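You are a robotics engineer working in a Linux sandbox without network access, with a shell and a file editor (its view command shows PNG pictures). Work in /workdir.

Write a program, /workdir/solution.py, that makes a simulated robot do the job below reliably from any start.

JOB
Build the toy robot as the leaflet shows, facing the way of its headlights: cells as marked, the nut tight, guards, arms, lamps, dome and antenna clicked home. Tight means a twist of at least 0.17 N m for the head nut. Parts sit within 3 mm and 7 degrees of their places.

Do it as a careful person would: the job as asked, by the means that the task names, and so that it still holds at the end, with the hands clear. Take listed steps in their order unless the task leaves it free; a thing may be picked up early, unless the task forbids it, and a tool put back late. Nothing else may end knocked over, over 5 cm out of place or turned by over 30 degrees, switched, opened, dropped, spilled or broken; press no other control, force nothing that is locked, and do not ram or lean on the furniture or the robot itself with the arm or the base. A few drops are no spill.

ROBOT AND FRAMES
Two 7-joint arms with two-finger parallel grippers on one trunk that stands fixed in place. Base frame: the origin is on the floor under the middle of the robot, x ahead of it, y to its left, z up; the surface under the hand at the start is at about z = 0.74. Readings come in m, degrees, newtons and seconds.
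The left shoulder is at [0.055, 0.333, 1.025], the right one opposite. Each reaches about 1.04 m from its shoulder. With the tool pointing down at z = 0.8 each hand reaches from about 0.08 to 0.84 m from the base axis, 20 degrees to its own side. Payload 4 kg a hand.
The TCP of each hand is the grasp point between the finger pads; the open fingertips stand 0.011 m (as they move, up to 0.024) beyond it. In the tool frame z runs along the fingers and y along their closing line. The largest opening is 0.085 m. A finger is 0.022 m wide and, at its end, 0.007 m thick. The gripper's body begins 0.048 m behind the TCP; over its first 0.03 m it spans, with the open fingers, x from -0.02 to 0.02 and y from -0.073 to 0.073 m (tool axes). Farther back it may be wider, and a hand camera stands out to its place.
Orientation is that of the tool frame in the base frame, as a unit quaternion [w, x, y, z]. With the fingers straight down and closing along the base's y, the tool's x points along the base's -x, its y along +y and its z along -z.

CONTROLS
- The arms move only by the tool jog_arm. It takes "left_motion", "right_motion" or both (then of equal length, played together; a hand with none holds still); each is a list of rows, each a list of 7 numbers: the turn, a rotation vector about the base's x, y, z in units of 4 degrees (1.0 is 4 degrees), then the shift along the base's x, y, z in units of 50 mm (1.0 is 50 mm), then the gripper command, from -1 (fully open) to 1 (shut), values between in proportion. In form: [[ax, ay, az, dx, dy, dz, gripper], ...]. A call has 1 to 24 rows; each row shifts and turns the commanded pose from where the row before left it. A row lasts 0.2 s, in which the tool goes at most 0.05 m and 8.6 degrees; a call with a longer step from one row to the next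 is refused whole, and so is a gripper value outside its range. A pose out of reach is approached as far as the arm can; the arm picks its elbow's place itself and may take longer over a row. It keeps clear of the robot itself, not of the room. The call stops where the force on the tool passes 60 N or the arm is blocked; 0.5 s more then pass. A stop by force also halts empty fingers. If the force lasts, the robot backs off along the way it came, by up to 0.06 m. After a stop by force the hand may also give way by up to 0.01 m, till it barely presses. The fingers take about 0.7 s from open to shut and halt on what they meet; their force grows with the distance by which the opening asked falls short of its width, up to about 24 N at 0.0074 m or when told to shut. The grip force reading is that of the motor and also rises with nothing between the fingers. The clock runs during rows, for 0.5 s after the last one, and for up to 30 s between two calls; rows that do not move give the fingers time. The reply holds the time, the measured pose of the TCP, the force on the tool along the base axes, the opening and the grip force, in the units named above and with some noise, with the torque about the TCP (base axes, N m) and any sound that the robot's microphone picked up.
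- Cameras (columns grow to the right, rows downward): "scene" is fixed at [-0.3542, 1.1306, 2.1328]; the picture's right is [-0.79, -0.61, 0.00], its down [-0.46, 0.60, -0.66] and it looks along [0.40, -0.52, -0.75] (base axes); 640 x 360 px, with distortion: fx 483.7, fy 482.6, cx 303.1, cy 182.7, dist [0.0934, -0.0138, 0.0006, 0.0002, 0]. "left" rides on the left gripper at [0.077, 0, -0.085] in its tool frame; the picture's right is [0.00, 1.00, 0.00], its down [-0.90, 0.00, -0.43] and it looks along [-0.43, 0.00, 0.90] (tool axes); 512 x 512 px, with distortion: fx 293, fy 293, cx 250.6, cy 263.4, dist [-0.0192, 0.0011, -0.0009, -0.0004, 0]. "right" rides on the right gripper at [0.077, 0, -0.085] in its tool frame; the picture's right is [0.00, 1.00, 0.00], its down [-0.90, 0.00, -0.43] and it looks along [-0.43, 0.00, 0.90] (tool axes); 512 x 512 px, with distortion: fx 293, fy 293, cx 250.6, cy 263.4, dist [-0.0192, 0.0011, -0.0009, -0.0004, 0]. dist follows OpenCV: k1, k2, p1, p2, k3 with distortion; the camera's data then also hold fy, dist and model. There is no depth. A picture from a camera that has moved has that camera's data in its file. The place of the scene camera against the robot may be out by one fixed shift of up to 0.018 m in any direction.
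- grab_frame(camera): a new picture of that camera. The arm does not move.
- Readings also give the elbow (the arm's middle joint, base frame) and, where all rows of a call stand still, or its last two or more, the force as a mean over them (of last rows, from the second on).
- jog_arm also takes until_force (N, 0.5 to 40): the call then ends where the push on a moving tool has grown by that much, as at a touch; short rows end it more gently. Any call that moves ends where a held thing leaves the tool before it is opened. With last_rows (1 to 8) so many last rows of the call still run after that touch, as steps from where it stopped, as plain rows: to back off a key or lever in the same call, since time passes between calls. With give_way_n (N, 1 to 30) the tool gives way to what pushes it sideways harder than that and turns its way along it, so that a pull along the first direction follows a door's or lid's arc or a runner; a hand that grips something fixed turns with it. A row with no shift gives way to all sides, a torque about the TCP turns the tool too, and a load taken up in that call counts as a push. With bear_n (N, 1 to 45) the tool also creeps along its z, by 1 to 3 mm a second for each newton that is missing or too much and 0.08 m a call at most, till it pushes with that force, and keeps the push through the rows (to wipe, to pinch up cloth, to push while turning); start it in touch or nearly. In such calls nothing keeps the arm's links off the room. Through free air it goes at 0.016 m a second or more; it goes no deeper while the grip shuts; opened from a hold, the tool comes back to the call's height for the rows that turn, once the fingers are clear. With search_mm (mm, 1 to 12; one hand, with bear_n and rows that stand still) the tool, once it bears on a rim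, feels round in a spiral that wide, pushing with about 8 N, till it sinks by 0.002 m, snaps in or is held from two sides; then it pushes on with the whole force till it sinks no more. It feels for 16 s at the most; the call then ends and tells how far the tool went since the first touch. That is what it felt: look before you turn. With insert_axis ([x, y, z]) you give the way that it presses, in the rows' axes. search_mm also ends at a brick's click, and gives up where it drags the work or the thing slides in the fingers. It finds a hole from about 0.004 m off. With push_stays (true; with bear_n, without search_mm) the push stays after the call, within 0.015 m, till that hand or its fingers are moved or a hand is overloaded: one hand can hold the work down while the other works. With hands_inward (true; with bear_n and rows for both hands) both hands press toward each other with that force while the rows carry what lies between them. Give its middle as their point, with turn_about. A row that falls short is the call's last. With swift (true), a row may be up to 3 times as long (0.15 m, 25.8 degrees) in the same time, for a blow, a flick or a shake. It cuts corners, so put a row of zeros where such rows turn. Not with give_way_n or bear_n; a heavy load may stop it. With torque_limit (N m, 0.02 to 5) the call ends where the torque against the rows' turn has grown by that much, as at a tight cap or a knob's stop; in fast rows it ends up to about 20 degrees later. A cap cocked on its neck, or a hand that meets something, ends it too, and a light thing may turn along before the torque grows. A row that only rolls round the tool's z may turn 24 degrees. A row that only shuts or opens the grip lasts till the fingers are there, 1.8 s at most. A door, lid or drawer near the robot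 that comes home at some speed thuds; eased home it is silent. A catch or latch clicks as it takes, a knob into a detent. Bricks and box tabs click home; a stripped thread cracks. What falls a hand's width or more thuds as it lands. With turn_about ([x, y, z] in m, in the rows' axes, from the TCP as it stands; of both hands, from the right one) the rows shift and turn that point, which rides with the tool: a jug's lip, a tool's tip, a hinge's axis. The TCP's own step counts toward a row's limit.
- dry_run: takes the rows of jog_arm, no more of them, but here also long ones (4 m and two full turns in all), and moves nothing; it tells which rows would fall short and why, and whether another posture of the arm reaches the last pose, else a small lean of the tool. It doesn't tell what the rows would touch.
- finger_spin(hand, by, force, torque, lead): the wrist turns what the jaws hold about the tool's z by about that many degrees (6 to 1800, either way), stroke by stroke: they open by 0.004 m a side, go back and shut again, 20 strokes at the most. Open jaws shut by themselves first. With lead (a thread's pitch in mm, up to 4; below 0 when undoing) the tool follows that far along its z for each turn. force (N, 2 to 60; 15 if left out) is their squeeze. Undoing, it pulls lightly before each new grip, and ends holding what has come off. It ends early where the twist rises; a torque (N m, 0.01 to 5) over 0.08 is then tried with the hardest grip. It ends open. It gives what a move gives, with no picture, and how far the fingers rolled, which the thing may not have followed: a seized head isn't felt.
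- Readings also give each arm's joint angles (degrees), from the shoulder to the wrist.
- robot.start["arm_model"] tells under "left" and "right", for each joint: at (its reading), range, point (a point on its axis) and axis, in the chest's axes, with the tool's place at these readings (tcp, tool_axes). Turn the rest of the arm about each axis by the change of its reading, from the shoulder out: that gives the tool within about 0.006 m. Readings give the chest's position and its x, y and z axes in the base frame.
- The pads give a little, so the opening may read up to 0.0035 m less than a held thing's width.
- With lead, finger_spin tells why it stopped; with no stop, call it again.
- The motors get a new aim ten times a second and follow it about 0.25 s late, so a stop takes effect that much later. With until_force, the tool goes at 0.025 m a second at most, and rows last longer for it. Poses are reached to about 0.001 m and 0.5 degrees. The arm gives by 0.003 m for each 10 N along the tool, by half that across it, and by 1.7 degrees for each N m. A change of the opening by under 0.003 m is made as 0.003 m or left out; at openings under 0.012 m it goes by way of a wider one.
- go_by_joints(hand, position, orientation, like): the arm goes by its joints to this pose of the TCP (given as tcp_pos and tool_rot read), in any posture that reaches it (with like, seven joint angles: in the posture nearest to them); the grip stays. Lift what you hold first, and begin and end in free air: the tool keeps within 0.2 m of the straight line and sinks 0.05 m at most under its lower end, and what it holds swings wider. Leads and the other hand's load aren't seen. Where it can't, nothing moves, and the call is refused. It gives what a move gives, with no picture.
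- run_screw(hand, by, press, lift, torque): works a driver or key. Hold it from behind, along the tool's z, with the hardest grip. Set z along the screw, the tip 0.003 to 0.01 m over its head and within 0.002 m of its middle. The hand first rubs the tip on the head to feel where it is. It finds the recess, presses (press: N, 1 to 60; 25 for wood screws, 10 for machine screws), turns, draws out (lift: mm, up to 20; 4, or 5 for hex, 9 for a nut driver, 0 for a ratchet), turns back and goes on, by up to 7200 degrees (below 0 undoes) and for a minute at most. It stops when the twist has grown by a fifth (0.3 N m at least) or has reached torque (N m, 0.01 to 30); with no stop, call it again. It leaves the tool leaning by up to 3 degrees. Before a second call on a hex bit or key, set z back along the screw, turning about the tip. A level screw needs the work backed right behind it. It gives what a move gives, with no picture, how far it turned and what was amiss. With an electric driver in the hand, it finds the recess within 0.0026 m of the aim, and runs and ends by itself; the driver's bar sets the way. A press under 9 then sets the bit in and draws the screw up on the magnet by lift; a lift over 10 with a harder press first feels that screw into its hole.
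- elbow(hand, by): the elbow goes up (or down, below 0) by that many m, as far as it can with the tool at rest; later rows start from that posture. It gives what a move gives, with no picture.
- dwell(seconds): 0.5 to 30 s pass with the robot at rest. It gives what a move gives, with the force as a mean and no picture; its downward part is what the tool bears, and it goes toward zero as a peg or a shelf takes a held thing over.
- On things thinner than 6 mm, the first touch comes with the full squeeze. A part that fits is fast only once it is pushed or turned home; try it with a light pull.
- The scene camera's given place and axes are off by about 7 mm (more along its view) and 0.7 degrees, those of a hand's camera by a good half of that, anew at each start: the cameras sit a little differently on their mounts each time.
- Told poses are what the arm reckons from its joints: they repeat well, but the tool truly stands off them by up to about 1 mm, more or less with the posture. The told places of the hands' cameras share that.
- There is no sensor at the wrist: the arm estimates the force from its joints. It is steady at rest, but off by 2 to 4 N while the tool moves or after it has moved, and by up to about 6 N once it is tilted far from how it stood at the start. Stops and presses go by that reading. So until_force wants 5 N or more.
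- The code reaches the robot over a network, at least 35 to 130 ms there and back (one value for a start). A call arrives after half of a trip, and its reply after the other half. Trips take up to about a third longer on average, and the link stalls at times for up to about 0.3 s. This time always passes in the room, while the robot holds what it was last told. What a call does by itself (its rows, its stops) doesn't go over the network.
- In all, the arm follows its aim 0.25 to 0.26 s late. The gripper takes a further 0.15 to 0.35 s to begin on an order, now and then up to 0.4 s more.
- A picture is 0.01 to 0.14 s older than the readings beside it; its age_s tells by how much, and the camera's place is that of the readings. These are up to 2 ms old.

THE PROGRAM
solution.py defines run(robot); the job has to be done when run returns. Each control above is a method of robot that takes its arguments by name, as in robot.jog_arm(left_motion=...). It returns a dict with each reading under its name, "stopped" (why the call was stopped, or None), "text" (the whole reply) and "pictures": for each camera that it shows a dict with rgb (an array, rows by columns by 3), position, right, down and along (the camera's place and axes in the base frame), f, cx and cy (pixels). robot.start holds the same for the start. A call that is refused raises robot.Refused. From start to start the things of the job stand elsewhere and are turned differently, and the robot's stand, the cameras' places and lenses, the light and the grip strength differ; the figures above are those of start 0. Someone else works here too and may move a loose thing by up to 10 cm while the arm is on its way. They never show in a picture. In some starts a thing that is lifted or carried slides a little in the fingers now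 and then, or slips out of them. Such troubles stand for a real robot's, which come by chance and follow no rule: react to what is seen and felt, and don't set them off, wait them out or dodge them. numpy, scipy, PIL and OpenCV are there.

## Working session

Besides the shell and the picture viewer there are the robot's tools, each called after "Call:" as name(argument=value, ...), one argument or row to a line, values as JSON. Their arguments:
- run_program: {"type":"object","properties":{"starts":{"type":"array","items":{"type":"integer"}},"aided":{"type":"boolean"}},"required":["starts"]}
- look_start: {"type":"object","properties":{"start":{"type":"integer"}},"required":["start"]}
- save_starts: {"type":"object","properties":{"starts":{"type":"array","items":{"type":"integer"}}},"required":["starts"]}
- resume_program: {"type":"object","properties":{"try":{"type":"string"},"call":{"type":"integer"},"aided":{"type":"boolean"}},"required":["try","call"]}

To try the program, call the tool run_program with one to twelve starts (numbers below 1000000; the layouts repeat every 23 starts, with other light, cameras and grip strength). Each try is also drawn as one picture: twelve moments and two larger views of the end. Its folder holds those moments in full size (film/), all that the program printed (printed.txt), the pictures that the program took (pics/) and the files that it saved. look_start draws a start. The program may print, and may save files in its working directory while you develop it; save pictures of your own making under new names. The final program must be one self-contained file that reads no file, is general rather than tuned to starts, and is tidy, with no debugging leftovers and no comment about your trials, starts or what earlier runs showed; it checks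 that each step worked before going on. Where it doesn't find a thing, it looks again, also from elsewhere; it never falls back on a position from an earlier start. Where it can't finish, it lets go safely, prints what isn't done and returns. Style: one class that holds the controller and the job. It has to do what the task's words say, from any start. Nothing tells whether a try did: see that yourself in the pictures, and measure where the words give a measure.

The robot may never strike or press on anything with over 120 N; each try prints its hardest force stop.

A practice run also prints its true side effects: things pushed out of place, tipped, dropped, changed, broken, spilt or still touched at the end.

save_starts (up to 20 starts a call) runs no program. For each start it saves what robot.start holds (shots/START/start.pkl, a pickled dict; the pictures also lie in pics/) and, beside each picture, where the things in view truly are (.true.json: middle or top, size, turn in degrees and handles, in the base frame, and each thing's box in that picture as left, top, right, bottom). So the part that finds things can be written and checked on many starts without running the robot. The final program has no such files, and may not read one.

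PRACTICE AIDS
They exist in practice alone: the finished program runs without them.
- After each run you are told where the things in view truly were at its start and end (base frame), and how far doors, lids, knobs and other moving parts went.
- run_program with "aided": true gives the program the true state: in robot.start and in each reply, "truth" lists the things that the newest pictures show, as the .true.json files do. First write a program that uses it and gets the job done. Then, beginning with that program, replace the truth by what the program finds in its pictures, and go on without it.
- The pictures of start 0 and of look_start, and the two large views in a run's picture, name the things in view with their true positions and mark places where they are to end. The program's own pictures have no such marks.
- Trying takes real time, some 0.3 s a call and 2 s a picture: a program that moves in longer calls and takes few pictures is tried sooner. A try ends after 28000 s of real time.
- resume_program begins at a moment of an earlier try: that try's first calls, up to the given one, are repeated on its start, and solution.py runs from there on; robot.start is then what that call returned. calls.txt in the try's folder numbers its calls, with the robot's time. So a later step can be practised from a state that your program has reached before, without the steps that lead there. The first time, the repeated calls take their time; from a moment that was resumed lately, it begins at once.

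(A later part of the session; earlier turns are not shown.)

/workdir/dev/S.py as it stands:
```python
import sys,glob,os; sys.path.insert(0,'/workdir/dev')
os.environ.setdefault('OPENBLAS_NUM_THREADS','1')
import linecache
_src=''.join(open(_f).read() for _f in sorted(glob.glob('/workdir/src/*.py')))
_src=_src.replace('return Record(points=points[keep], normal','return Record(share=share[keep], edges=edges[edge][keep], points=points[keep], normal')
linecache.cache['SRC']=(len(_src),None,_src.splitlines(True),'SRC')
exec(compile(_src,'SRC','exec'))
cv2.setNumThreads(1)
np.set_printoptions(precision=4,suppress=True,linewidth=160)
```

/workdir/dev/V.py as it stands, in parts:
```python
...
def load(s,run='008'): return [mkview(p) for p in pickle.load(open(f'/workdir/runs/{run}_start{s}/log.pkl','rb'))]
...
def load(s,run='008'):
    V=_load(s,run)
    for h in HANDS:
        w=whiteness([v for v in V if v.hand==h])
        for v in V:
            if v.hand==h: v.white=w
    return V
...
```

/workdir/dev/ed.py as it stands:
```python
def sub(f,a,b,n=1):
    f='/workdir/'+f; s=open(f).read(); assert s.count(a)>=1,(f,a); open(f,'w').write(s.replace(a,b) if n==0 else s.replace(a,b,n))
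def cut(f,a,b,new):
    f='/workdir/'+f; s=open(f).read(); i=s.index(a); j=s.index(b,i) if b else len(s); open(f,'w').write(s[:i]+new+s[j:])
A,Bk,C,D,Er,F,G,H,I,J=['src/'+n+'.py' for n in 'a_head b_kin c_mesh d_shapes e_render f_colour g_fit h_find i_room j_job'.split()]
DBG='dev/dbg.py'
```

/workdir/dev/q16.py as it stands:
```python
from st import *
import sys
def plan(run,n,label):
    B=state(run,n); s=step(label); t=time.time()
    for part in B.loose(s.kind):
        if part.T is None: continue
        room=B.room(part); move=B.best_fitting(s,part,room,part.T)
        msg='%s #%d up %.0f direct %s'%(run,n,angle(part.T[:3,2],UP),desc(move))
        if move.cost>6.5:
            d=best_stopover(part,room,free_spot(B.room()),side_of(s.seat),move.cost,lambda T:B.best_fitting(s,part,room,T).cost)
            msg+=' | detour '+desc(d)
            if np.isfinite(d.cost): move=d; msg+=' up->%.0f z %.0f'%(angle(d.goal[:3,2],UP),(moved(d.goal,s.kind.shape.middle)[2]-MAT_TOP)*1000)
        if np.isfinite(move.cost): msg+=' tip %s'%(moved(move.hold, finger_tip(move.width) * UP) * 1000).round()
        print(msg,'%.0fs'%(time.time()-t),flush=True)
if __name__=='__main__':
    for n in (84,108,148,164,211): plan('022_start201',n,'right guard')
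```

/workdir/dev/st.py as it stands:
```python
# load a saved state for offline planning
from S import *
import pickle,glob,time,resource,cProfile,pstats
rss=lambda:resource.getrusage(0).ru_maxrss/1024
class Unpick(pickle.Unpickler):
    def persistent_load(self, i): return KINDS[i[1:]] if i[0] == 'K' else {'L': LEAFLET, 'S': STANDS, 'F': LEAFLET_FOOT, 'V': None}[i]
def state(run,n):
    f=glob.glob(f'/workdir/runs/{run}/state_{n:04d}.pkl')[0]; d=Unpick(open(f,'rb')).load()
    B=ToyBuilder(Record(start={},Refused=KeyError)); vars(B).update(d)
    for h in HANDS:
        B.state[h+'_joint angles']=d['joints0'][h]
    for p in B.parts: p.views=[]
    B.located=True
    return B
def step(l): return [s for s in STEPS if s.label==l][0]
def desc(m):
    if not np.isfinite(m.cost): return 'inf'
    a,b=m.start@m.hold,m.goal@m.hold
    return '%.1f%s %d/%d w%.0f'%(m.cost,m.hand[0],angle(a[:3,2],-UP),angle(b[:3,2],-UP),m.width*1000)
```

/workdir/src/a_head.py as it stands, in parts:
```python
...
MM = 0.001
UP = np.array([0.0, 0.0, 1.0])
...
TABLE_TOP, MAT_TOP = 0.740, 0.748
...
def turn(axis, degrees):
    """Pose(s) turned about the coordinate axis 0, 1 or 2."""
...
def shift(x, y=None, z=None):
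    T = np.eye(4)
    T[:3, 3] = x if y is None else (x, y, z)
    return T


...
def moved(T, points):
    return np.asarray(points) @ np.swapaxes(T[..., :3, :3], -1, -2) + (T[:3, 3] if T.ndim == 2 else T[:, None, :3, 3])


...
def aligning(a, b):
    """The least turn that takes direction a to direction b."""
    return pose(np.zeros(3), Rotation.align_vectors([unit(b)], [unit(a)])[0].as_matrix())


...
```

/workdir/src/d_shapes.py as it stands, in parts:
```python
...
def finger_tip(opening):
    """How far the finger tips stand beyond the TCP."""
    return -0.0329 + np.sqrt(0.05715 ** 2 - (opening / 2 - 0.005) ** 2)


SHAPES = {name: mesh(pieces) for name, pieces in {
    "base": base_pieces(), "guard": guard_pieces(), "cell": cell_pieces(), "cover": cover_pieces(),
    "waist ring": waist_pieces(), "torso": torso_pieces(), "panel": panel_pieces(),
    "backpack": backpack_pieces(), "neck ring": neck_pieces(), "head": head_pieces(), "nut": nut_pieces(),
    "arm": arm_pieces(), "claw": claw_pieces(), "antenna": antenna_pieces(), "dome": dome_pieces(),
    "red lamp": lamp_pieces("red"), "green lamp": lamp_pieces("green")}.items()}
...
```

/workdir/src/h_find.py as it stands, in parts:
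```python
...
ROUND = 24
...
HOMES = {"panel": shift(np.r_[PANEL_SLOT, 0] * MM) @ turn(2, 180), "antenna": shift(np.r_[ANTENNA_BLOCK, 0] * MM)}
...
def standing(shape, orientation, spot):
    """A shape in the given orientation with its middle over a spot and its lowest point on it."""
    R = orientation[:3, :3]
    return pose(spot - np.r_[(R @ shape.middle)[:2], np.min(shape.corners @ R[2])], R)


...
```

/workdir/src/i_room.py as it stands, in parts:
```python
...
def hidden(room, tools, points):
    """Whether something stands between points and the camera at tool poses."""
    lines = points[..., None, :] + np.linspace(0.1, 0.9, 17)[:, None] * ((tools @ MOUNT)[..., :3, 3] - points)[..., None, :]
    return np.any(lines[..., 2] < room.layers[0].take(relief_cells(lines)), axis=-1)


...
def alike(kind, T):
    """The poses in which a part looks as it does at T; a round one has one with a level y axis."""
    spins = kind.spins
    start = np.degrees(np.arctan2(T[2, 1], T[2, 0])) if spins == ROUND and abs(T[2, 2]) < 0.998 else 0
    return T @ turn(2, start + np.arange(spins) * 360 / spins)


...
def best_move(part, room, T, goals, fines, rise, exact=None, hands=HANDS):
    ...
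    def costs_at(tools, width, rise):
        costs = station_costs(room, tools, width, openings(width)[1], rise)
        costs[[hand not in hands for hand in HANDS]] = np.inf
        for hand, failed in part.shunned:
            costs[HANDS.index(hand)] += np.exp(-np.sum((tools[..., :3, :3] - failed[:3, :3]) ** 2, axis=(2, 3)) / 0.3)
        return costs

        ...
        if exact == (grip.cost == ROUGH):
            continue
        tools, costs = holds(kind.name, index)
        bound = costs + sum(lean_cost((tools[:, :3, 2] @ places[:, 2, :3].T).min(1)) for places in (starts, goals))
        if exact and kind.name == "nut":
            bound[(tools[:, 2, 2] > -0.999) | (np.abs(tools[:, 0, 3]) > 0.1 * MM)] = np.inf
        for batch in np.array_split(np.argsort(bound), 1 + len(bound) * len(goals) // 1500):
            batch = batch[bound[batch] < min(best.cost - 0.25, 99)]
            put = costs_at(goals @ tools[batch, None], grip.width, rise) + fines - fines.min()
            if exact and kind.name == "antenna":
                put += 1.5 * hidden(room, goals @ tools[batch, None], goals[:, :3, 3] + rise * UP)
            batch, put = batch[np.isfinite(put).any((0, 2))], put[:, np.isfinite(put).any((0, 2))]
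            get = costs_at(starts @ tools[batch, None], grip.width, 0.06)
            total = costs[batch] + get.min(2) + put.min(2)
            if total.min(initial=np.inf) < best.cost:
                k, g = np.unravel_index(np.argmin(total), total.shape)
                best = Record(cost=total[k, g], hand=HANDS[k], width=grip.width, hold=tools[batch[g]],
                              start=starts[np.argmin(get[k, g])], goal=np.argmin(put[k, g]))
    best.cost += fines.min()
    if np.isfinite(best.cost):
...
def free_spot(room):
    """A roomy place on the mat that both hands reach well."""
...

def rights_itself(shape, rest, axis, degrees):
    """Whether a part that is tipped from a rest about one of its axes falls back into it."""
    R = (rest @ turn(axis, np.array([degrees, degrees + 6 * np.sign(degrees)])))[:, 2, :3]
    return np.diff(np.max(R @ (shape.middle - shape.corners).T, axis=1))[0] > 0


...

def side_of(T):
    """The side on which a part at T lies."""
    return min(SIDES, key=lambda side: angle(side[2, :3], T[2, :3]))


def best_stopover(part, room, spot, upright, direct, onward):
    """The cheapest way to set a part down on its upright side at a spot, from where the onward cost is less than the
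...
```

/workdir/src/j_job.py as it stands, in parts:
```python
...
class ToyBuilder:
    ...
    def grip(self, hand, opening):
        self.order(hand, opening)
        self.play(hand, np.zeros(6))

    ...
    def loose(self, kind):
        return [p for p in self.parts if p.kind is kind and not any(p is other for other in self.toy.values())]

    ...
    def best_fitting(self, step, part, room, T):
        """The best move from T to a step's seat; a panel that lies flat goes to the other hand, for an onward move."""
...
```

```bash
cd /workdir/dev; cat > q17.py <<'E'
from S import *
import re,glob,pickle
for f in sorted(glob.glob('/workdir/runs/01[2-9]_*/log.txt')+glob.glob('/workdir/runs/02*/log.txt')):
    L=open(f).read().split('\n')
    for i,l in enumerate(L):
        m=re.match(r'  take (.*?) (left|right) cost (\S+) lean (\S+) open (\d+).* up (\d+)->(\d+) tip \[(.*)\]',l)
        if m:
            nxt=[]
            for k in L[i+1:i+14]:
                if k.startswith('  take ') or k.startswith('=='): break
                nxt.append(k)
            if any('SET DOWN' in k for k in nxt[:4]) and abs(int(m.group(6))-int(m.group(7)))>25:
                ins=[k for k in nxt if 'inspect' in k]; h=[re.match(r'    v(\d+) held',k) for k in nxt if ' held ' in k and k.startswith('    v')]
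                extra=''
                if h:
                    v=pickle.load(open(glob.glob(f[:-7]+'v%03d_*.pkl'%int(h[0].group(1)))[0],'rb'))
                    n,T,_=[p for p in v['parts'] if p[2]][0]
                    extra='drop %.1f upvec %s closing %.2f'%((moved(T,SHAPES[n].corners)[:,2].min()-MAT_TOP-.03)*1000,T[2,:3].round(2),abs(v['tool'][2,1]))
                print(f[14:-8],m.group(1),'lean',m.group(4),'up',m.group(6),m.group(7),'tip',m.group(8),extra,'=>',ins[-1][16:56] if len(ins)>1 else nxt[-1][:70])
E
./py q17.py
```

```text
012_start108 guard lean 28/33 up 31 0 tip -8.  1.  8. drop 7.7 upvec [-0.01  0.01  1.  ] closing 0.34 => [-0.2 1.3 0.2 | 0.5 0.4 0.2] m=1.11 lead
012_start110 backpack lean 27/63 up 90 0 tip  4.  8. 26. drop -0.1 upvec [-0.  0.  1.] closing 0.00 => [-0.6 0.5 0.1 | -0.2 0.0 0.3] m=1.14 lea
013_start119 green lamp lean 46/45 up 91 0 tip 3. 0. 3. drop 11.8 upvec [-0.02  0.01  1.  ] closing 0.00 => [0.2 1.2 0.1 | 0.5 -0.1 -0.0] m=1.16 lea
013_start120 nut lean 54/36 up 180 90 tip 7. 0. 5. drop 2.4 upvec [-1.    0.01 -0.  ] closing 0.00 =>  [0.7 -0.7 -0.0 | -0.2 -0.4 0.6] m=1.01 
013_start120 nut lean 45/45 up 90 0 tip -3.  0. 11. drop -0.9 upvec [-0.02 -0.    1.  ] closing 0.00 =>  [0.2 0.1 0.0 | 0.1 -0.1 0.0] m=1.09 lea
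013_start122 backpack lean 1/72 up 90 18 tip   4. -12.  46.  =>   !! SETBACK RuntimeError('the backpack slipped out of the fingers') [
013_start122 backpack lean 45/45 up 90 0 tip   5. -10.   7. drop 7.9 upvec [0.   0.01 1.  ] closing 0.01 => [-0.6 -1.2 0.3 | -0.2 -0.7 -0.2] m=1.06 
013_start125 nut lean 17/51 up 89 30 tip 3. 0. 8. drop 2.9 upvec [-0.53 -0.01  0.85] closing 0.00 => [2.0 -3.2 0.1 | 0.7 1.1 -0.0] m=1.05 lea
013_start125 green lamp lean 0/72 up 90 18 tip -3.  0. 16. drop 7.7 upvec [ 0.33 -0.    0.95] closing 0.00 => [2.0 3.8 0.0 | 0.6 0.3 -0.0] m=1.13 lead
013_start130 red lamp lean 35/54 up 89 0 tip 0. 0. 4. drop 9.1 upvec [-0.03 -0.    1.  ] closing 0.00 =>  [1.8 -0.1 0.2 | 0.3 -5.0 -0.0] m=1.16 l
013_start130 dome lean 46/45 up 169 90 tip -8.  0. 18. drop -1.6 upvec [1.   0.   0.03] closing 0.00 =>  [53.4 -34.8 0.1 | -4.7 2.3 -171.7] m=0.
013_start130 dome lean 65/18 up 169 90 tip  6.  0. 15. drop -1.2 upvec [-1.   -0.   -0.01] closing 0.00 =>  [50.8 -7.3 -0.0 | -4.7 -0.7 -103.4] m=0
013_start130 dome lean 58/27 up 169 90 tip  7.  0. 16. drop 0.0 upvec [-1.   -0.   -0.05] closing 0.00 =>  [6.3 -61.1 -0.2 | 0.0 0.9 176.8] m=0.86
013_start130 dome lean 62/18 up 168 90 tip  6.  0. 12. drop 0.2 upvec [-1.  0. -0.] closing 0.00 =>  [11.8 -3.6 13.0 | 34.3 71.7 -3.1] m=1.0
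013_start130 dome lean 35/45 up 170 90 tip -9.  0. 19.  =>   !! SETBACK RuntimeError('the dome slipped out of the fingers') ['fet
013_start130 dome lean 63/18 up 169 90 tip  6.  0. 15. drop -0.3 upvec [-1.    0.01  0.02] closing 0.00 =>  [1.0 1.1 0.1 | 0.2 0.3 -0.2] m=0.96 lea
013_start132 backpack lean 36/54 up 90 0 tip  5. -7. 25. drop -0.0 upvec [-0.    0.01  1.  ] closing 0.00 => [-0.4 0.5 0.2 | -0.1 -0.0 -1.0] m=1.09 l
019_start138 backpack lean 35/54 up 89 0 tip -2. -0. 28. drop -0.0 upvec [0.01 0.   1.  ] closing 0.01 => [0.4 0.5 -0.1 | 0.1 0.4 -0.2] m=1.13 lea
019_start138 green lamp lean 25/63 up 88 0 tip -2.  0.  5. drop 7.8 upvec [ 0.03 -0.01  1.  ] closing 0.00 => [0.4 -0.4 0.0 | -0.4 0.1 -0.0] m=1.14 le
019_start141 arm lean 8/60 up 90 30 tip 33. -2. 11. drop 7.4 upvec [0.   0.5  0.87] closing 0.86 => [0.0 -1.6 11.3 | -90.3 -1.4 -1.6] m=0.99
019_start141 arm lean 23/51 up 90 18 tip 35. -1. 10. drop 7.3 upvec [-0.    0.28  0.96] closing 0.77 => [3.7 2.2 11.2 | -46.8 77.1 -1.5] m=1.06 
019_start141 arm lean 23/51 up 90 18 tip 27. -1. 10. drop 8.1 upvec [-0.    0.29  0.96] closing 0.77 => [-2.9 -3.6 -0.1 | 0.1 -0.5 0.0] m=1.05 l
019_start141 green lamp lean 8/63 up 89 18 tip -5.  0. 13. drop 0.3 upvec [ 0.34 -0.01  0.94] closing 0.00 =>  [-2.0 2.3 0.1 | 1.2 0.4 0.0] m=1.16 lea
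019_start146 green lamp lean 54/36 up 90 0 tip 5. 0. 3. drop 8.2 upvec [-0.01  0.    1.  ] closing 0.00 => [-0.9 -0.8 0.0 | 0.0 0.1 -0.0] m=1.16 le
019_start149 nut lean 29/63 up 92 0 tip -5.  0. 13. drop -0.7 upvec [-0.01  0.01  1.  ] closing 0.00 => [-0.2 0.2 -0.1 | -0.4 0.9 0.0] m=0.93 le
019_start150 backpack lean 63/27 up 90 0 tip  5. -1. 22. drop 0.5 upvec [-0.01  0.    1.  ] closing 0.00 => [0.8 -0.2 0.0 | 0.2 -0.2 0.1] m=1.08 lea
019_start151 green lamp lean 9/51 up 90 30 tip 2. 0. 6. drop 2.8 upvec [-0.48 -0.01  0.88] closing 0.00 => [-2.4 2.2 0.0 | 0.1 0.1 -0.0] m=1.17 lea
019_start155 guard lean 9/20 up 29 0 tip -0.  0.  7. drop 2.9 upvec [-0.01 -0.03  1.  ] closing 0.34 => [-0.2 -1.1 0.9 | -0.4 0.2 0.1] m=1.13 le
019_start158 green lamp lean 9/69 up 90 30 tip -3.  0.  4. drop 7.9 upvec [ 0.5  -0.    0.87] closing 0.00 => [-5.1 -1.9 0.0 | -0.0 0.0 -0.0] m=1.15 l
019_start158 red lamp lean 10/63 up 91 18 tip -2.  0.  4. drop 7.4 upvec [ 0.33 -0.01  0.95] closing 0.00 =>  [-1.8 3.0 0.1 | 0.7 -0.1 0.0] m=1.15 le
020_start165 green lamp lean 46/45 up 91 0 tip 3. 0. 3. drop 13.0 upvec [-0.03  0.01  1.  ] closing 0.01 =>  [0.5 1.4 0.1 | 0.4 -0.3 0.0] m=1.16 lea
020_start166 claw lean 10/18 up 27 0 tip 14. -2.  7. drop -0.1 upvec [-0.   -0.01  1.  ] closing 0.00 => [0.1 -0.1 0.1 | 0.0 0.4 0.3] m=1.06 lead
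020_start168 backpack lean 0/72 up 90 18 tip  4. -9. 46. drop -1.1 upvec [0.01 0.26 0.96] closing 0.00 => [-8.0 -4.0 0.1 | 0.4 -0.1 0.1] m=1.03 le
020_start171 nut lean 1/60 up 91 30 tip -3.  0. 18. drop 1.6 upvec [ 0.51 -0.01  0.86] closing 0.00 => [5.0 -2.4 -0.0 | 0.9 2.3 -0.0] m=0.88 le
020_start171 green lamp lean 0/72 up 90 18 tip -3.  0. 16. drop 7.8 upvec [ 0.34 -0.01  0.94] closing 0.00 => [2.4 2.8 0.0 | 0.9 0.1 -0.0] m=1.16 lead
020_start173 red lamp lean 27/45 up 90 18 tip -0.  0.  2. drop 7.0 upvec [-0.31 -0.01  0.95] closing 0.00 =>  [0.9 1.6 0.2 | 0.2 -0.5 0.0] m=1.17 lea
020_start175 nut lean 11/63 up 92 18 tip -3.  0.  8.  =>   !! SETBACK RuntimeError('the nut slipped out of the fingers') ['fetc
020_start175 nut lean 63/27 up 180 90 tip 5. 0. 4. drop -0.4 upvec [-1.    0.01  0.02] closing 0.00 => [-1.0 -3.6 0.4 | -0.3 0.5 0.6] m=1.04 le
020_start175 nut lean 28/63 up 91 0 tip -5.  0. 13.  =>   !! SETBACK RuntimeError('the nut slipped out of the fingers') ['fetc
020_start175 nut lean 27/63 up 90 0 tip -5.  0. 13. drop -1.2 upvec [ 0.   -0.01  1.  ] closing 0.00 => [0.2 -0.7 -0.0 | 0.5 -0.2 0.0] m=0.99 le
020_start175 arm lean 23/51 up 90 18 tip 33. -2. 10. drop 7.2 upvec [0.01 0.28 0.96] closing 0.77 => [0.4 2.3 11.2 | -89.8 -1.6 -1.8] m=0.96 
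020_start175 arm lean 23/51 up 90 18 tip 35. -1. 10.  =>   !! SETBACK RuntimeError('the arm slipped out of the fingers') ['fetc
020_start175 arm lean 22/50 up 178 108 tip 33. -1. 14. drop 7.4 upvec [ 0.01  0.96 -0.29] closing 0.77 =>  [18.9 -11.0 10.6 | 44.7 77.2 1.8] m=1.0
020_start175 arm lean 21/50 up 179 108 tip 27. -1. 14. drop 7.9 upvec [-0.01  0.95 -0.31] closing 0.77 =>  [18.8 -11.3 10.5 | 42.9 77.9 4.0] m=0.9
020_start175 arm lean 21/50 up 178 108 tip 27. -1. 14. drop 7.7 upvec [-0.01  0.96 -0.29] closing 0.77 =>  [18.6 -10.7 10.7 | 44.2 77.5 2.7] m=1.0
020_start175 arm lean 21/50 up 179 108 tip 33. -1. 14. drop 7.3 upvec [-0.    0.95 -0.31] closing 0.77 =>  [18.0 -10.6 10.6 | 43.5 77.9 3.7] m=0.9
020_start175 arm lean 21/50 up 178 108 tip 27. -1. 14. drop 6.1 upvec [ 0.    0.95 -0.32] closing 0.76 =>  [-5.3 3.3 0.2 | -1.8 0.9 -2.0] m=0.97 l
020_start175 arm lean 23/51 up 90 18 tip 35. -1. 10. drop 6.7 upvec [0.01 0.3  0.95] closing 0.77 =>  [1.9 -0.7 11.3 | 43.0 79.0 -0.8] m=1.02
020_start175 arm lean 23/51 up 90 18 tip 33. -2. 10.  =>   !! SETBACK RuntimeError('the arm slipped out of the fingers') ['fetc
020_start175 arm lean 23/51 up 91 18 tip 35.  1. 10. drop 6.4 upvec [ 0.   -0.3   0.95] closing 0.76 =>  [1.0 -1.0 11.2 | -46.5 -77.3 1.4] m=0.9
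020_start175 arm lean 23/51 up 90 18 tip 35.  1. 10. drop 7.2 upvec [-0.01 -0.26  0.97] closing 0.77 =>  [-1.2 -0.3 11.4 | 44.1 -78.5 2.3] m=1.0
020_start175 arm lean 25/51 up 90 18 tip 27.  1. 10. drop 6.7 upvec [-0.   -0.3   0.95] closing 0.76 =>  [5.2 3.3 -0.0 | -0.5 0.3 7.4] m=1.08 le
020_start177 guard lean 14/22 up 30 0 tip  0. -1.  5.  =>   !! SETBACK RuntimeError('the guard slipped out of the fingers') ['fe
020_start177 nut lean 28/63 up 91 0 tip -5.  0. 13. drop -0.7 upvec [0.03 0.01 1.  ] closing 0.00 => [-1.0 -0.5 -0.1 | -0.1 -0.5 0.0] m=1.05 
020_start177 green lamp lean 36/54 up 90 0 tip 0. 0. 4. drop 9.9 upvec [0.02 0.   1.  ] closing 0.00 => [-1.8 0.6 0.4 | -0.4 6.8 -0.0] m=1.16 le
020_start177 red lamp lean 11/63 up 92 18 tip -3.  0.  8. drop 3.5 upvec [ 0.32 -0.    0.95] closing 0.00 =>  [2.3 -1.4 0.0 | -0.3 -0.6 -0.0] m=1.15 
020_start179 backpack lean 27/63 up 90 0 tip  4.  8. 26. drop 0.3 upvec [-0. -0.  1.] closing 0.01 => [0.0 -0.2 0.2 | -0.2 -0.1 0.2] m=1.13 le
020_start179 red lamp lean 27/45 up 90 18 tip 0. 0. 6. drop 3.0 upvec [-0.3   0.01  0.95] closing 0.00 => [-2.0 0.6 0.2 | 0.3 0.3 0.0] m=1.17 lead
022_start173 red lamp lean 27/63 up 90 0 tip -0.  0.  6. drop 7.9 upvec [ 0.01 -0.01  1.  ] closing 0.00 => [0.2 0.5 0.1 | 0.6 -0.1 -0.0] m=1.14 lea
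022_start175 nut lean 10/63 up 91 18 tip -4.  0. 10. drop 1.9 upvec [0.33 0.01 0.94] closing 0.00 => [2.8 -2.2 -0.0 | 0.1 -0.2 -0.0] m=0.89 l
022_start175 red lamp lean 25/63 up 88 0 tip -2.  0.  9. drop 3.2 upvec [ 0.04 -0.01  1.  ] closing 0.00 => [-0.2 -0.1 0.1 | 0.1 -0.5 -0.0] m=1.16 l
022_start184 green lamp lean 26/63 up 89 0 tip -2.  0.  5. drop 7.7 upvec [ 0.05 -0.    1.  ] closing 0.00 => [-0.2 0.1 0.0 | -0.0 0.1 0.0] m=1.16 lea
022_start186 green lamp lean 26/33 up 89 30 tip  1.  0. -4. drop 8.4 upvec [ 0.54 -0.    0.84] closing 0.00 =>  [-0.3 -1.5 7.1 | -32.7 91.8 -65.7] m=1.
022_start186 red lamp lean 27/63 up 90 0 tip -0.  0.  6. drop 7.5 upvec [ 0.04 -0.    1.  ] closing 0.00 =>  [-0.3 -0.8 0.0 | -0.2 0.1 -0.0] m=1.16 
022_start187 arm lean 9/60 up 90 30 tip 30. -2. 11. drop 7.7 upvec [0.   0.51 0.86] closing 0.86 => [-1.4 1.6 11.2 | 43.4 78.5 -1.1] m=0.99 
022_start187 arm lean 23/66 up 90 18 tip 33. -2. 10. drop 7.0 upvec [-0.31 -0.01  0.95] closing 0.88 => [8.9 -2.7 11.4 | -46.4 76.6 -1.3] m=1.01
022_start187 arm lean 23/51 up 90 18 tip 33. -2. 10. drop 7.7 upvec [0.   0.31 0.95] closing 0.77 => [0.4 -2.0 11.3 | 89.8 2.7 -0.6] m=1.00 l
022_start187 arm lean 23/66 up 90 18 tip 30. -1. 10. drop 7.9 upvec [-0.31 -0.02  0.95] closing 0.88 => [7.0 -5.7 0.2 | 0.5 -1.0 3.7] m=1.05 lea
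022_start187 green lamp lean 8/63 up 89 18 tip -5.  0. 13. drop -0.3 upvec [ 0.33 -0.01  0.94] closing 0.00 =>  [-1.9 2.7 0.0 | 0.7 -0.6 0.0] m=1.16 le
022_start192 green lamp lean 45/45 up 90 0 tip 3. 0. 3. drop 7.8 upvec [0.03 0.01 1.  ] closing 0.01 => [0.0 0.1 0.1 | 2.0 -0.1 0.0] m=1.16 lead
022_start195 guard lean 36/73 up 90 30 tip 12.  3.  7. drop 1.2 upvec [0.5  0.01 0.87] closing 0.87 => [21.8 8.9 -12.9 | -163.7 73.8 0.6] m=1.1
022_start195 nut lean 29/63 up 92 0 tip -4.  0. 11. drop 2.8 upvec [-0.   -0.01  1.  ] closing 0.00 => [-0.5 0.9 0.1 | -0.5 -0.4 0.0] m=1.14 le
022_start197 green lamp lean 9/51 up 90 30 tip 2. 0. 6. drop 3.0 upvec [-0.49 -0.02  0.87] closing 0.00 => [-2.4 1.5 0.2 | -0.0 0.1 -0.0] m=1.17 le
022_start197 red lamp lean 7/63 up 88 18 tip -4.  0.  5. drop 8.0 upvec [0.33 0.   0.94] closing 0.00 => [3.6 -1.5 0.1 | -0.5 -0.9 -0.0] m=1.16 l
022_start201 guard lean 36/73 up 91 30 tip 12.  4.  6. drop 0.2 upvec [0.5  0.   0.87] closing 0.87 => [-6.1 11.3 0.2 | -0.2 -0.4 42.0] m=0.74 
022_start201 guard lean 46/82 up 159 42 tip 18.  1.  5. drop -0.9 upvec [0.68 0.03 0.73] closing 0.25 => [-22.2 7.8 0.2 | -0.2 0.1 14.5] m=1.12 l
022_start201 red lamp lean 36/54 up 90 0 tip 0. 0. 4. drop 7.5 upvec [ 0.03 -0.01  1.  ] closing 0.00 =>  [-0.6 1.3 0.0 | -0.1 0.1 0.0] m=1.09 le
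022_start204 green lamp lean 9/69 up 90 30 tip -3.  0.  4. drop 8.1 upvec [0.5  0.01 0.87] closing 0.00 => [-5.1 3.8 0.0 | -0.1 0.3 -0.0] m=1.14 le
022_start204 red lamp lean 9/63 up 90 18 tip -2.  0.  4. drop 7.5 upvec [ 0.33 -0.    0.94] closing 0.00 => [-2.2 3.2 0.0 | 0.2 0.2 -0.0] m=1.14 lea
```

```bash
cd /workdir/dev; cat > e15.py <<'E'
from ed import *
sub(I,"""            put = costs_at(goals @ tools[batch, None], grip.width, rise) + fines - fines.min()
            if exact and kind.name == "antenna":
                put += 1.5 * hidden(room, goals @ tools[batch, None], goals[:, :3, 3] + rise * UP)
""","""            ends = goals @ tools[batch, None]
            put = costs_at(ends, grip.width, rise) + fines - fines.min()
            if exact is None:
                put[:, np.abs(ends[..., 2, 1]) > 0.65] = np.inf  # the part would roll off the lower finger
            if exact and kind.name == "antenna":
                put += 1.5 * hidden(room, ends, goals[:, :3, 3] + rise * UP)
""")
cut(I,"def rights_itself","def side_of",'''def tippings(shape, side):
    """Sets of turns from which a part falls back onto a side: none at first, then short falls, then long ones."""
    height = lambda axis, degrees: np.max((shape.middle - shape.corners) @ (side @ turn(axis, degrees))[2, :3])
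    yield [np.eye(4)]
    for far, degrees in itertools.product((False, True), (18, 30, 42, 54)):
        tips = [turn(axis, a) for axis in (0, 1) for a in (-degrees, degrees)
                if height(axis, a + 6 * np.sign(a)) > height(axis, a) and far == (height(axis, a) > height(0, 0) + 14 * MM)]
        if tips:
            yield tips


def landings(kind, sides, spot, price):
    """Sets of poses in which a part may be let go to rest on one of the sides at a spot, and their fines, which
    include the price of that rest."""
    for side in sides:
        if kind.name in HOMES and np.ptp(kind.shape.corners @ side[2, :3]) > 0.02:
            continue
        count = 1 if kind.spins == ROUND and abs(side[2, 2]) > 0.5 else 6
        rests = [standing(kind.shape, turn(2, 360 * k / count) @ side, spot) for k in range(count)]
        rests = [(rest, fine) for rest, fine in zip(rests, map(price, rests)) if np.isfinite(fine)]
        for tips in tippings(kind.shape, side) if rests else ():
            options = [(shift(drop * UP) @ standing(kind.shape, variant @ tip, spot), fine + drop / (6 * MM))
                       for rest, fine in rests for variant in (alike(kind, rest)[::2] if kind.spins == ROUND else [rest])
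                       for tip in tips for drop in (0, 3 * MM, 7 * MM)]
            yield tuple(map(np.array, zip(*options)))


''')
E
python e15.py; grep -n "middle" ../src/c_mesh.py; grep -n "arm .*#" ../runs/022_start187/log.txt ../runs/020_start175/log.txt | cut -c1-90; cat >> q16.py <<'E'
E
sed -i "s/msg+=' up->%.0f z %.0f'%(angle(d.goal\[:3,2\],UP),/msg+=' up->%s closing %.2f drop %.0f z %.0f'%(d.goal[2,:3].round(2),(d.goal@d.hold)[2,1],(moved(d.goal,s.kind.shape.corners)[:,2].min()-MAT_TOP)*1000,/" q16.py; ./py q16.py
```

```text
108:                  corners=corners, middle=inner.mean(0), centre=centre, radius=np.linalg.norm(corners - centre, axis=1).max())
122:                  corners=corners, middle=moved(bodies[0][1], bodies[0][0].middle), centre=centre,
../runs/022_start187/log.txt:153:== left arm  #495 t=977 cpu=99 mb=275
../runs/022_start187/log.txt:178:== right arm  #573 t=1107 cpu=111 mb=289
../runs/022_start187/log.txt:204:== right arm  #704 t=1409 cpu=181 mb=300
../runs/020_start175/log.txt:192:== left arm  #632 t=1211 cpu=123 mb=262
../runs/020_start175/log.txt:212:== right arm  #681 t=1283 cpu=131 mb=279
../runs/020_start175/log.txt:223:== right arm  #730 t=1360 cpu=148 mb=268
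../runs/020_start175/log.txt:227:== right arm  #732 t=1371 cpu=148 mb=288
../runs/020_start175/log.txt:242:== right arm  #790 t=1498 cpu=182 mb=265
../runs/020_start175/log.txt:273:== right arm  #922 t=1772 cpu=225 mb=263
../runs/020_start175/log.txt:298:== right arm  #1035 t=2018 cpu=278 mb=301
../runs/020_start175/log.txt:325:== right arm  #1165 t=2258 cpu=336 mb=267
../runs/020_start175/log.txt:334:== right arm  #1194 t=2304 cpu=339 mb=293
../runs/020_start175/log.txt:338:== right arm  #1197 t=2311 cpu=339 mb=293
../runs/020_start175/log.txt:342:== right arm  #1200 t=2316 cpu=340 mb=293
../runs/020_start175/log.txt:361:== right arm  #1234 t=2371 cpu=344 mb=293
../runs/020_start175/log.txt:370:== right arm  #1285 t=2457 cpu=357 mb=275
022_start201 #84 up 29 direct inf | detour 5.9r 8/19 w26 up->[0. 0. 1.] closing 0.34 drop 7 z 12 tip [7. 1. 3.] 7s
022_start201 #108 up 91 direct inf | detour 4.8r 1/36 w13 up->[0.   0.81 0.59] closing 0.59 drop 0 z 12 tip [ 0. -1.  7.] 37s
022_start201 #148 up 179 direct inf | detour 6.4l 53/71 w23 up->[0.81 0.   0.59] closing 0.00 drop 0 z 52 tip [7. 0. 2.] 21s
022_start201 #164 up 180 direct inf | detour 6.5l 44/80 w23 up->[0.81 0.   0.59] closing 0.00 drop 0 z 52 tip [8. 0. 3.] 22s
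022_start201 #211 up 163 direct inf | detour 8.5r 46/82 w26 up->[-0.67  0.    0.74] closing 0.25 drop 0 z 44 tip [-16.  -1.   3.] 24s
```

```bash
cd /workdir/dev; cat > q18.py <<'E'
from q16 import *
for r,n in (('022_start187',573),('022_start187',704),('020_start175',790),('020_start175',922),('020_start175',1035)): plan(r,n,'right arm')
E
./py q18.py; sed -n 178,204p ../runs/022_start187/log.txt | cut -c1-170
```

```text
022_start187 #573 up 90 direct inf | detour 8.0r 18/75 w17 up->[-0.81  0.    0.59] closing -0.59 drop 0 z 44 tip [30. -2. 11.] 40s
022_start187 #704 up 1 direct 5.0l 8/9 w18 tip [66.  0.  4.] 0s
020_start175 #922 up 179 direct inf | detour 11.8r 46/81 w17 up->[-0.81  0.    0.59] closing 0.00 drop 7 z 51 tip [37. -0. 10.] 6s
== right arm  #573 t=1107 cpu=111 mb=289
  take arm right cost 9.4 lean 9/60 open 22 at [ 0.69 -0.4   0.75] up 90->30 tip [30. -2. 11.]
    v73 inspect [-0.3 1.1 0.4 | -2.1 -0.3 -1.0] m=1.04 lead 3.3 3.5 plain 
  taken w=17.5/16.9
  SET DOWN arm [ 0.45 -0.08  0.76]
    v74 held [0.2 -0.6 -0.7 | 0.1 -0.1 0.2] m=0.92 n=121
    v75 inspect [-1.4 1.6 11.2 | 43.4 78.5 -1.1] m=0.99 lead 2.6 plain 
  take arm right cost 10.5 lean 23/66 open 22 at [ 0.45 -0.08  0.76] up 90->18 tip [33. -2. 10.]
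    v76 inspect [-0.7 0.1 -0.0 | 0.1 0.3 0.2] m=1.05 lead 2.6 3.6 plain 
  taken w=17.5/16.9
  SET DOWN arm [0.57 0.21 0.78]
    v77 held [-0.0 -0.3 0.3 | 0.4 -0.2 -0.5] m=1.08 n=132
    v78 inspect [8.9 -2.7 11.4 | -46.4 76.6 -1.3] m=1.01 lead 3.2 plain 
  take arm left cost 10.0 lean 23/51 open 22 at [0.58 0.21 0.76] up 90->18 tip [33. -2. 10.]
    v79 inspect [-0.8 -1.1 -0.1 | 0.0 0.1 0.4] m=1.05 lead 2.4 3.5 plain 
  taken w=17.5/16.9
  SET DOWN arm [ 0.44 -0.06  0.76]
    v80 held [0.4 -0.5 -0.0 | -0.1 -0.3 0.1] m=1.06 n=139
    v81 inspect [0.4 -2.0 11.3 | 89.8 2.7 -0.6] m=1.00 lead 3.3 plain 
  take arm right cost 11.8 lean 23/66 open 22 at [ 0.44 -0.06  0.76] up 90->18 tip [30. -1. 10.]
    v82 inspect [-0.0 1.3 0.0 | 0.2 -0.1 0.3] m=0.98 lead 2.4 4.0 plain 
  taken w=17.5/16.9
  SET DOWN arm [0.57 0.21 0.78]
    v83 held [0.0 -0.3 0.8 | 1.1 -0.3 -0.3] m=1.05 n=135
    v84 inspect [7.0 -5.7 0.2 | 0.5 -1.0 3.7] m=1.05 lead 3.4 plain 
  !! SETBACK RuntimeError('no hand can fit the right arm as it lies') ['fetch']
== right arm  #704 t=1409 cpu=181 mb=300
```

```bash
cd /workdir/dev; cat > e16.py <<'E'
from ed import *
sub(I,"""            if exact is None:
                put[:, np.abs(ends[..., 2, 1]) > 0.65] = np.inf  # the part would roll off the lower finger
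""","""            if exact is None:  # a part that falls from between slanting fingers rolls off the lower one
                put[:, (np.abs(ends[..., 2, 1]) > 0.45) & (goals[:, 2] @ np.r_[kind.shape.middle, 1] > MAT_TOP + 16 * MM)] = np.inf
""")
sub(I,"(18, 30, 42, 54)","range(18, 55, 9)")
E
python e16.py; cat > q18.py <<'E'
from q16 import *
print(SHAPES['arm'].middle,SHAPES['guard'].middle)
def plan2(run,n,label,k=3):
    B=state(run,n); s=step(label)
    for part in B.loose(s.kind):
      for _ in range(k):
        t=time.time()
        if part.T is None: break
        room=B.room(part); move=B.best_fitting(s,part,room,part.T)
        msg='%s #%d up %s direct %s'%(run,n,part.T[2,:3].round(1),desc(move)); d=Record(cost=np.inf)
        if move.cost>6.5:
            d=best_stopover(part,room,free_spot(B.room()),side_of(s.seat),move.cost,lambda T:B.best_fitting(s,part,room,T).cost)
            msg+=' | detour '+desc(d)
            if np.isfinite(d.cost): move=d; msg+=' up->%s closing %.2f drop %.0f z %.0f'%(d.goal[2,:3].round(2),(d.goal@d.hold)[2,1],(moved(d.goal,s.kind.shape.corners)[:,2].min()-MAT_TOP)*1000,(moved(d.goal,s.kind.shape.middle)[2]-MAT_TOP)*1000)
        if np.isfinite(move.cost): msg+=' tip %s'%(moved(move.hold, finger_tip(move.width) * UP) * 1000).round()
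        print(msg,'%.0fs'%(time.time()-t),flush=True)
        if np.isinf(d.cost): break
        goal=d.goal; sd=np.eye(4) if goal[2,2]>0.55 else side_of(goal)
        part.T=standing(s.kind.shape,aligning(goal[:3,:3]@sd[2,:3],UP)@goal,np.r_[moved(goal,s.kind.shape.middle)[:2],MAT_TOP])
if __name__=='__main__':
    if sys.argv[1]=='a':
        for r,n in (('022_start187',573),('020_start175',922),('020_start175',1285)): plan2(r,n,'right arm')
    else:
        for n in (84,108,148,211): plan2('022_start201',n,'right guard')
E
./py q18.py a > o1.txt & ./py q18.py g > o2.txt; wait; cat o1.txt o2.txt
```

```text
[ 0.0255 -0.0001  0.0098] [0.     0.0001 0.0051]
022_start187 #573 up [0. 1. 0.] direct inf | detour 10.0r 9/45 w17 up->[0.   0.71 0.71] closing -0.71 drop 0 z 15 tip [30. -1. 11.] 26s
022_start187 #573 up [ 0. -0.  1.] direct 4.8l 8/9 w18 tip [64.  0.  4.] 0s
020_start175 #922 up [ 0.  0. -1.] direct inf | detour 11.8r 46/81 w17 up->[-0.81  0.    0.59] closing 0.00 drop 7 z 51 tip [37. -0. 10.] 7s
020_start175 #922 up [-0. -0.  1.] direct 4.7r 8/9 w18 tip [64.  0.  4.] 0s
020_start175 #1285 up [ 0.1 -0.   1. ] direct inf | detour 10.7r 29/27 w17 up->[0. 0. 1.] closing 0.00 drop 0 z 10 tip [34.  0.  8.] 1s
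020_start175 #1285 up [0. 0. 1.] direct 8.0l 17/18 w17 | detour 4.4r 0/0 w17 up->[0. 0. 1.] closing 0.00 drop 0 z 10 tip [27.  0.  6.] 1s
020_start175 #1285 up [0. 0. 1.] direct 3.9l 17/18 w17 tip [40.  0.  8.] 0s
[ 0.0255 -0.0001  0.0098] [0.     0.0001 0.0051]
022_start201 #84 up [-0.   0.5  0.9] direct inf | detour 5.9r 8/19 w26 up->[0. 0. 1.] closing 0.34 drop 7 z 12 tip [7. 1. 3.] 7s
022_start201 #84 up [0. 0. 1.] direct 2.2l 17/18 w23 tip [12.  0.  6.] 0s
022_start201 #108 up [ 0.  1. -0.] direct inf | detour 6.2r 8/54 w13 up->[0.   0.59 0.81] closing 0.81 drop 3 z 14 tip [1. 4. 7.] 34s
022_start201 #108 up [ 0. -0.  1.] direct 2.2l 17/18 w23 tip [12.  0.  6.] 0s
022_start201 #148 up [ 0.  0. -1.] direct inf | detour 8.4l 53/80 w23 up->[0.71 0.   0.71] closing 0.00 drop 7 z 53 tip [7. 0. 2.] 26s
022_start201 #148 up [-0. -0.  1.] direct 2.2l 17/18 w23 tip [12.  0.  6.] 0s
022_start201 #211 up [-0.1 -0.3 -1. ] direct inf | detour 8.3r 46/79 w26 up->[0.71 0.   0.71] closing 0.24 drop 0 z 46 tip [16.  1.  3.] 32s
022_start201 #211 up [-0.  0.  1.] direct 2.2r 8/9 w23 tip [19.  0.  6.] 0s
```

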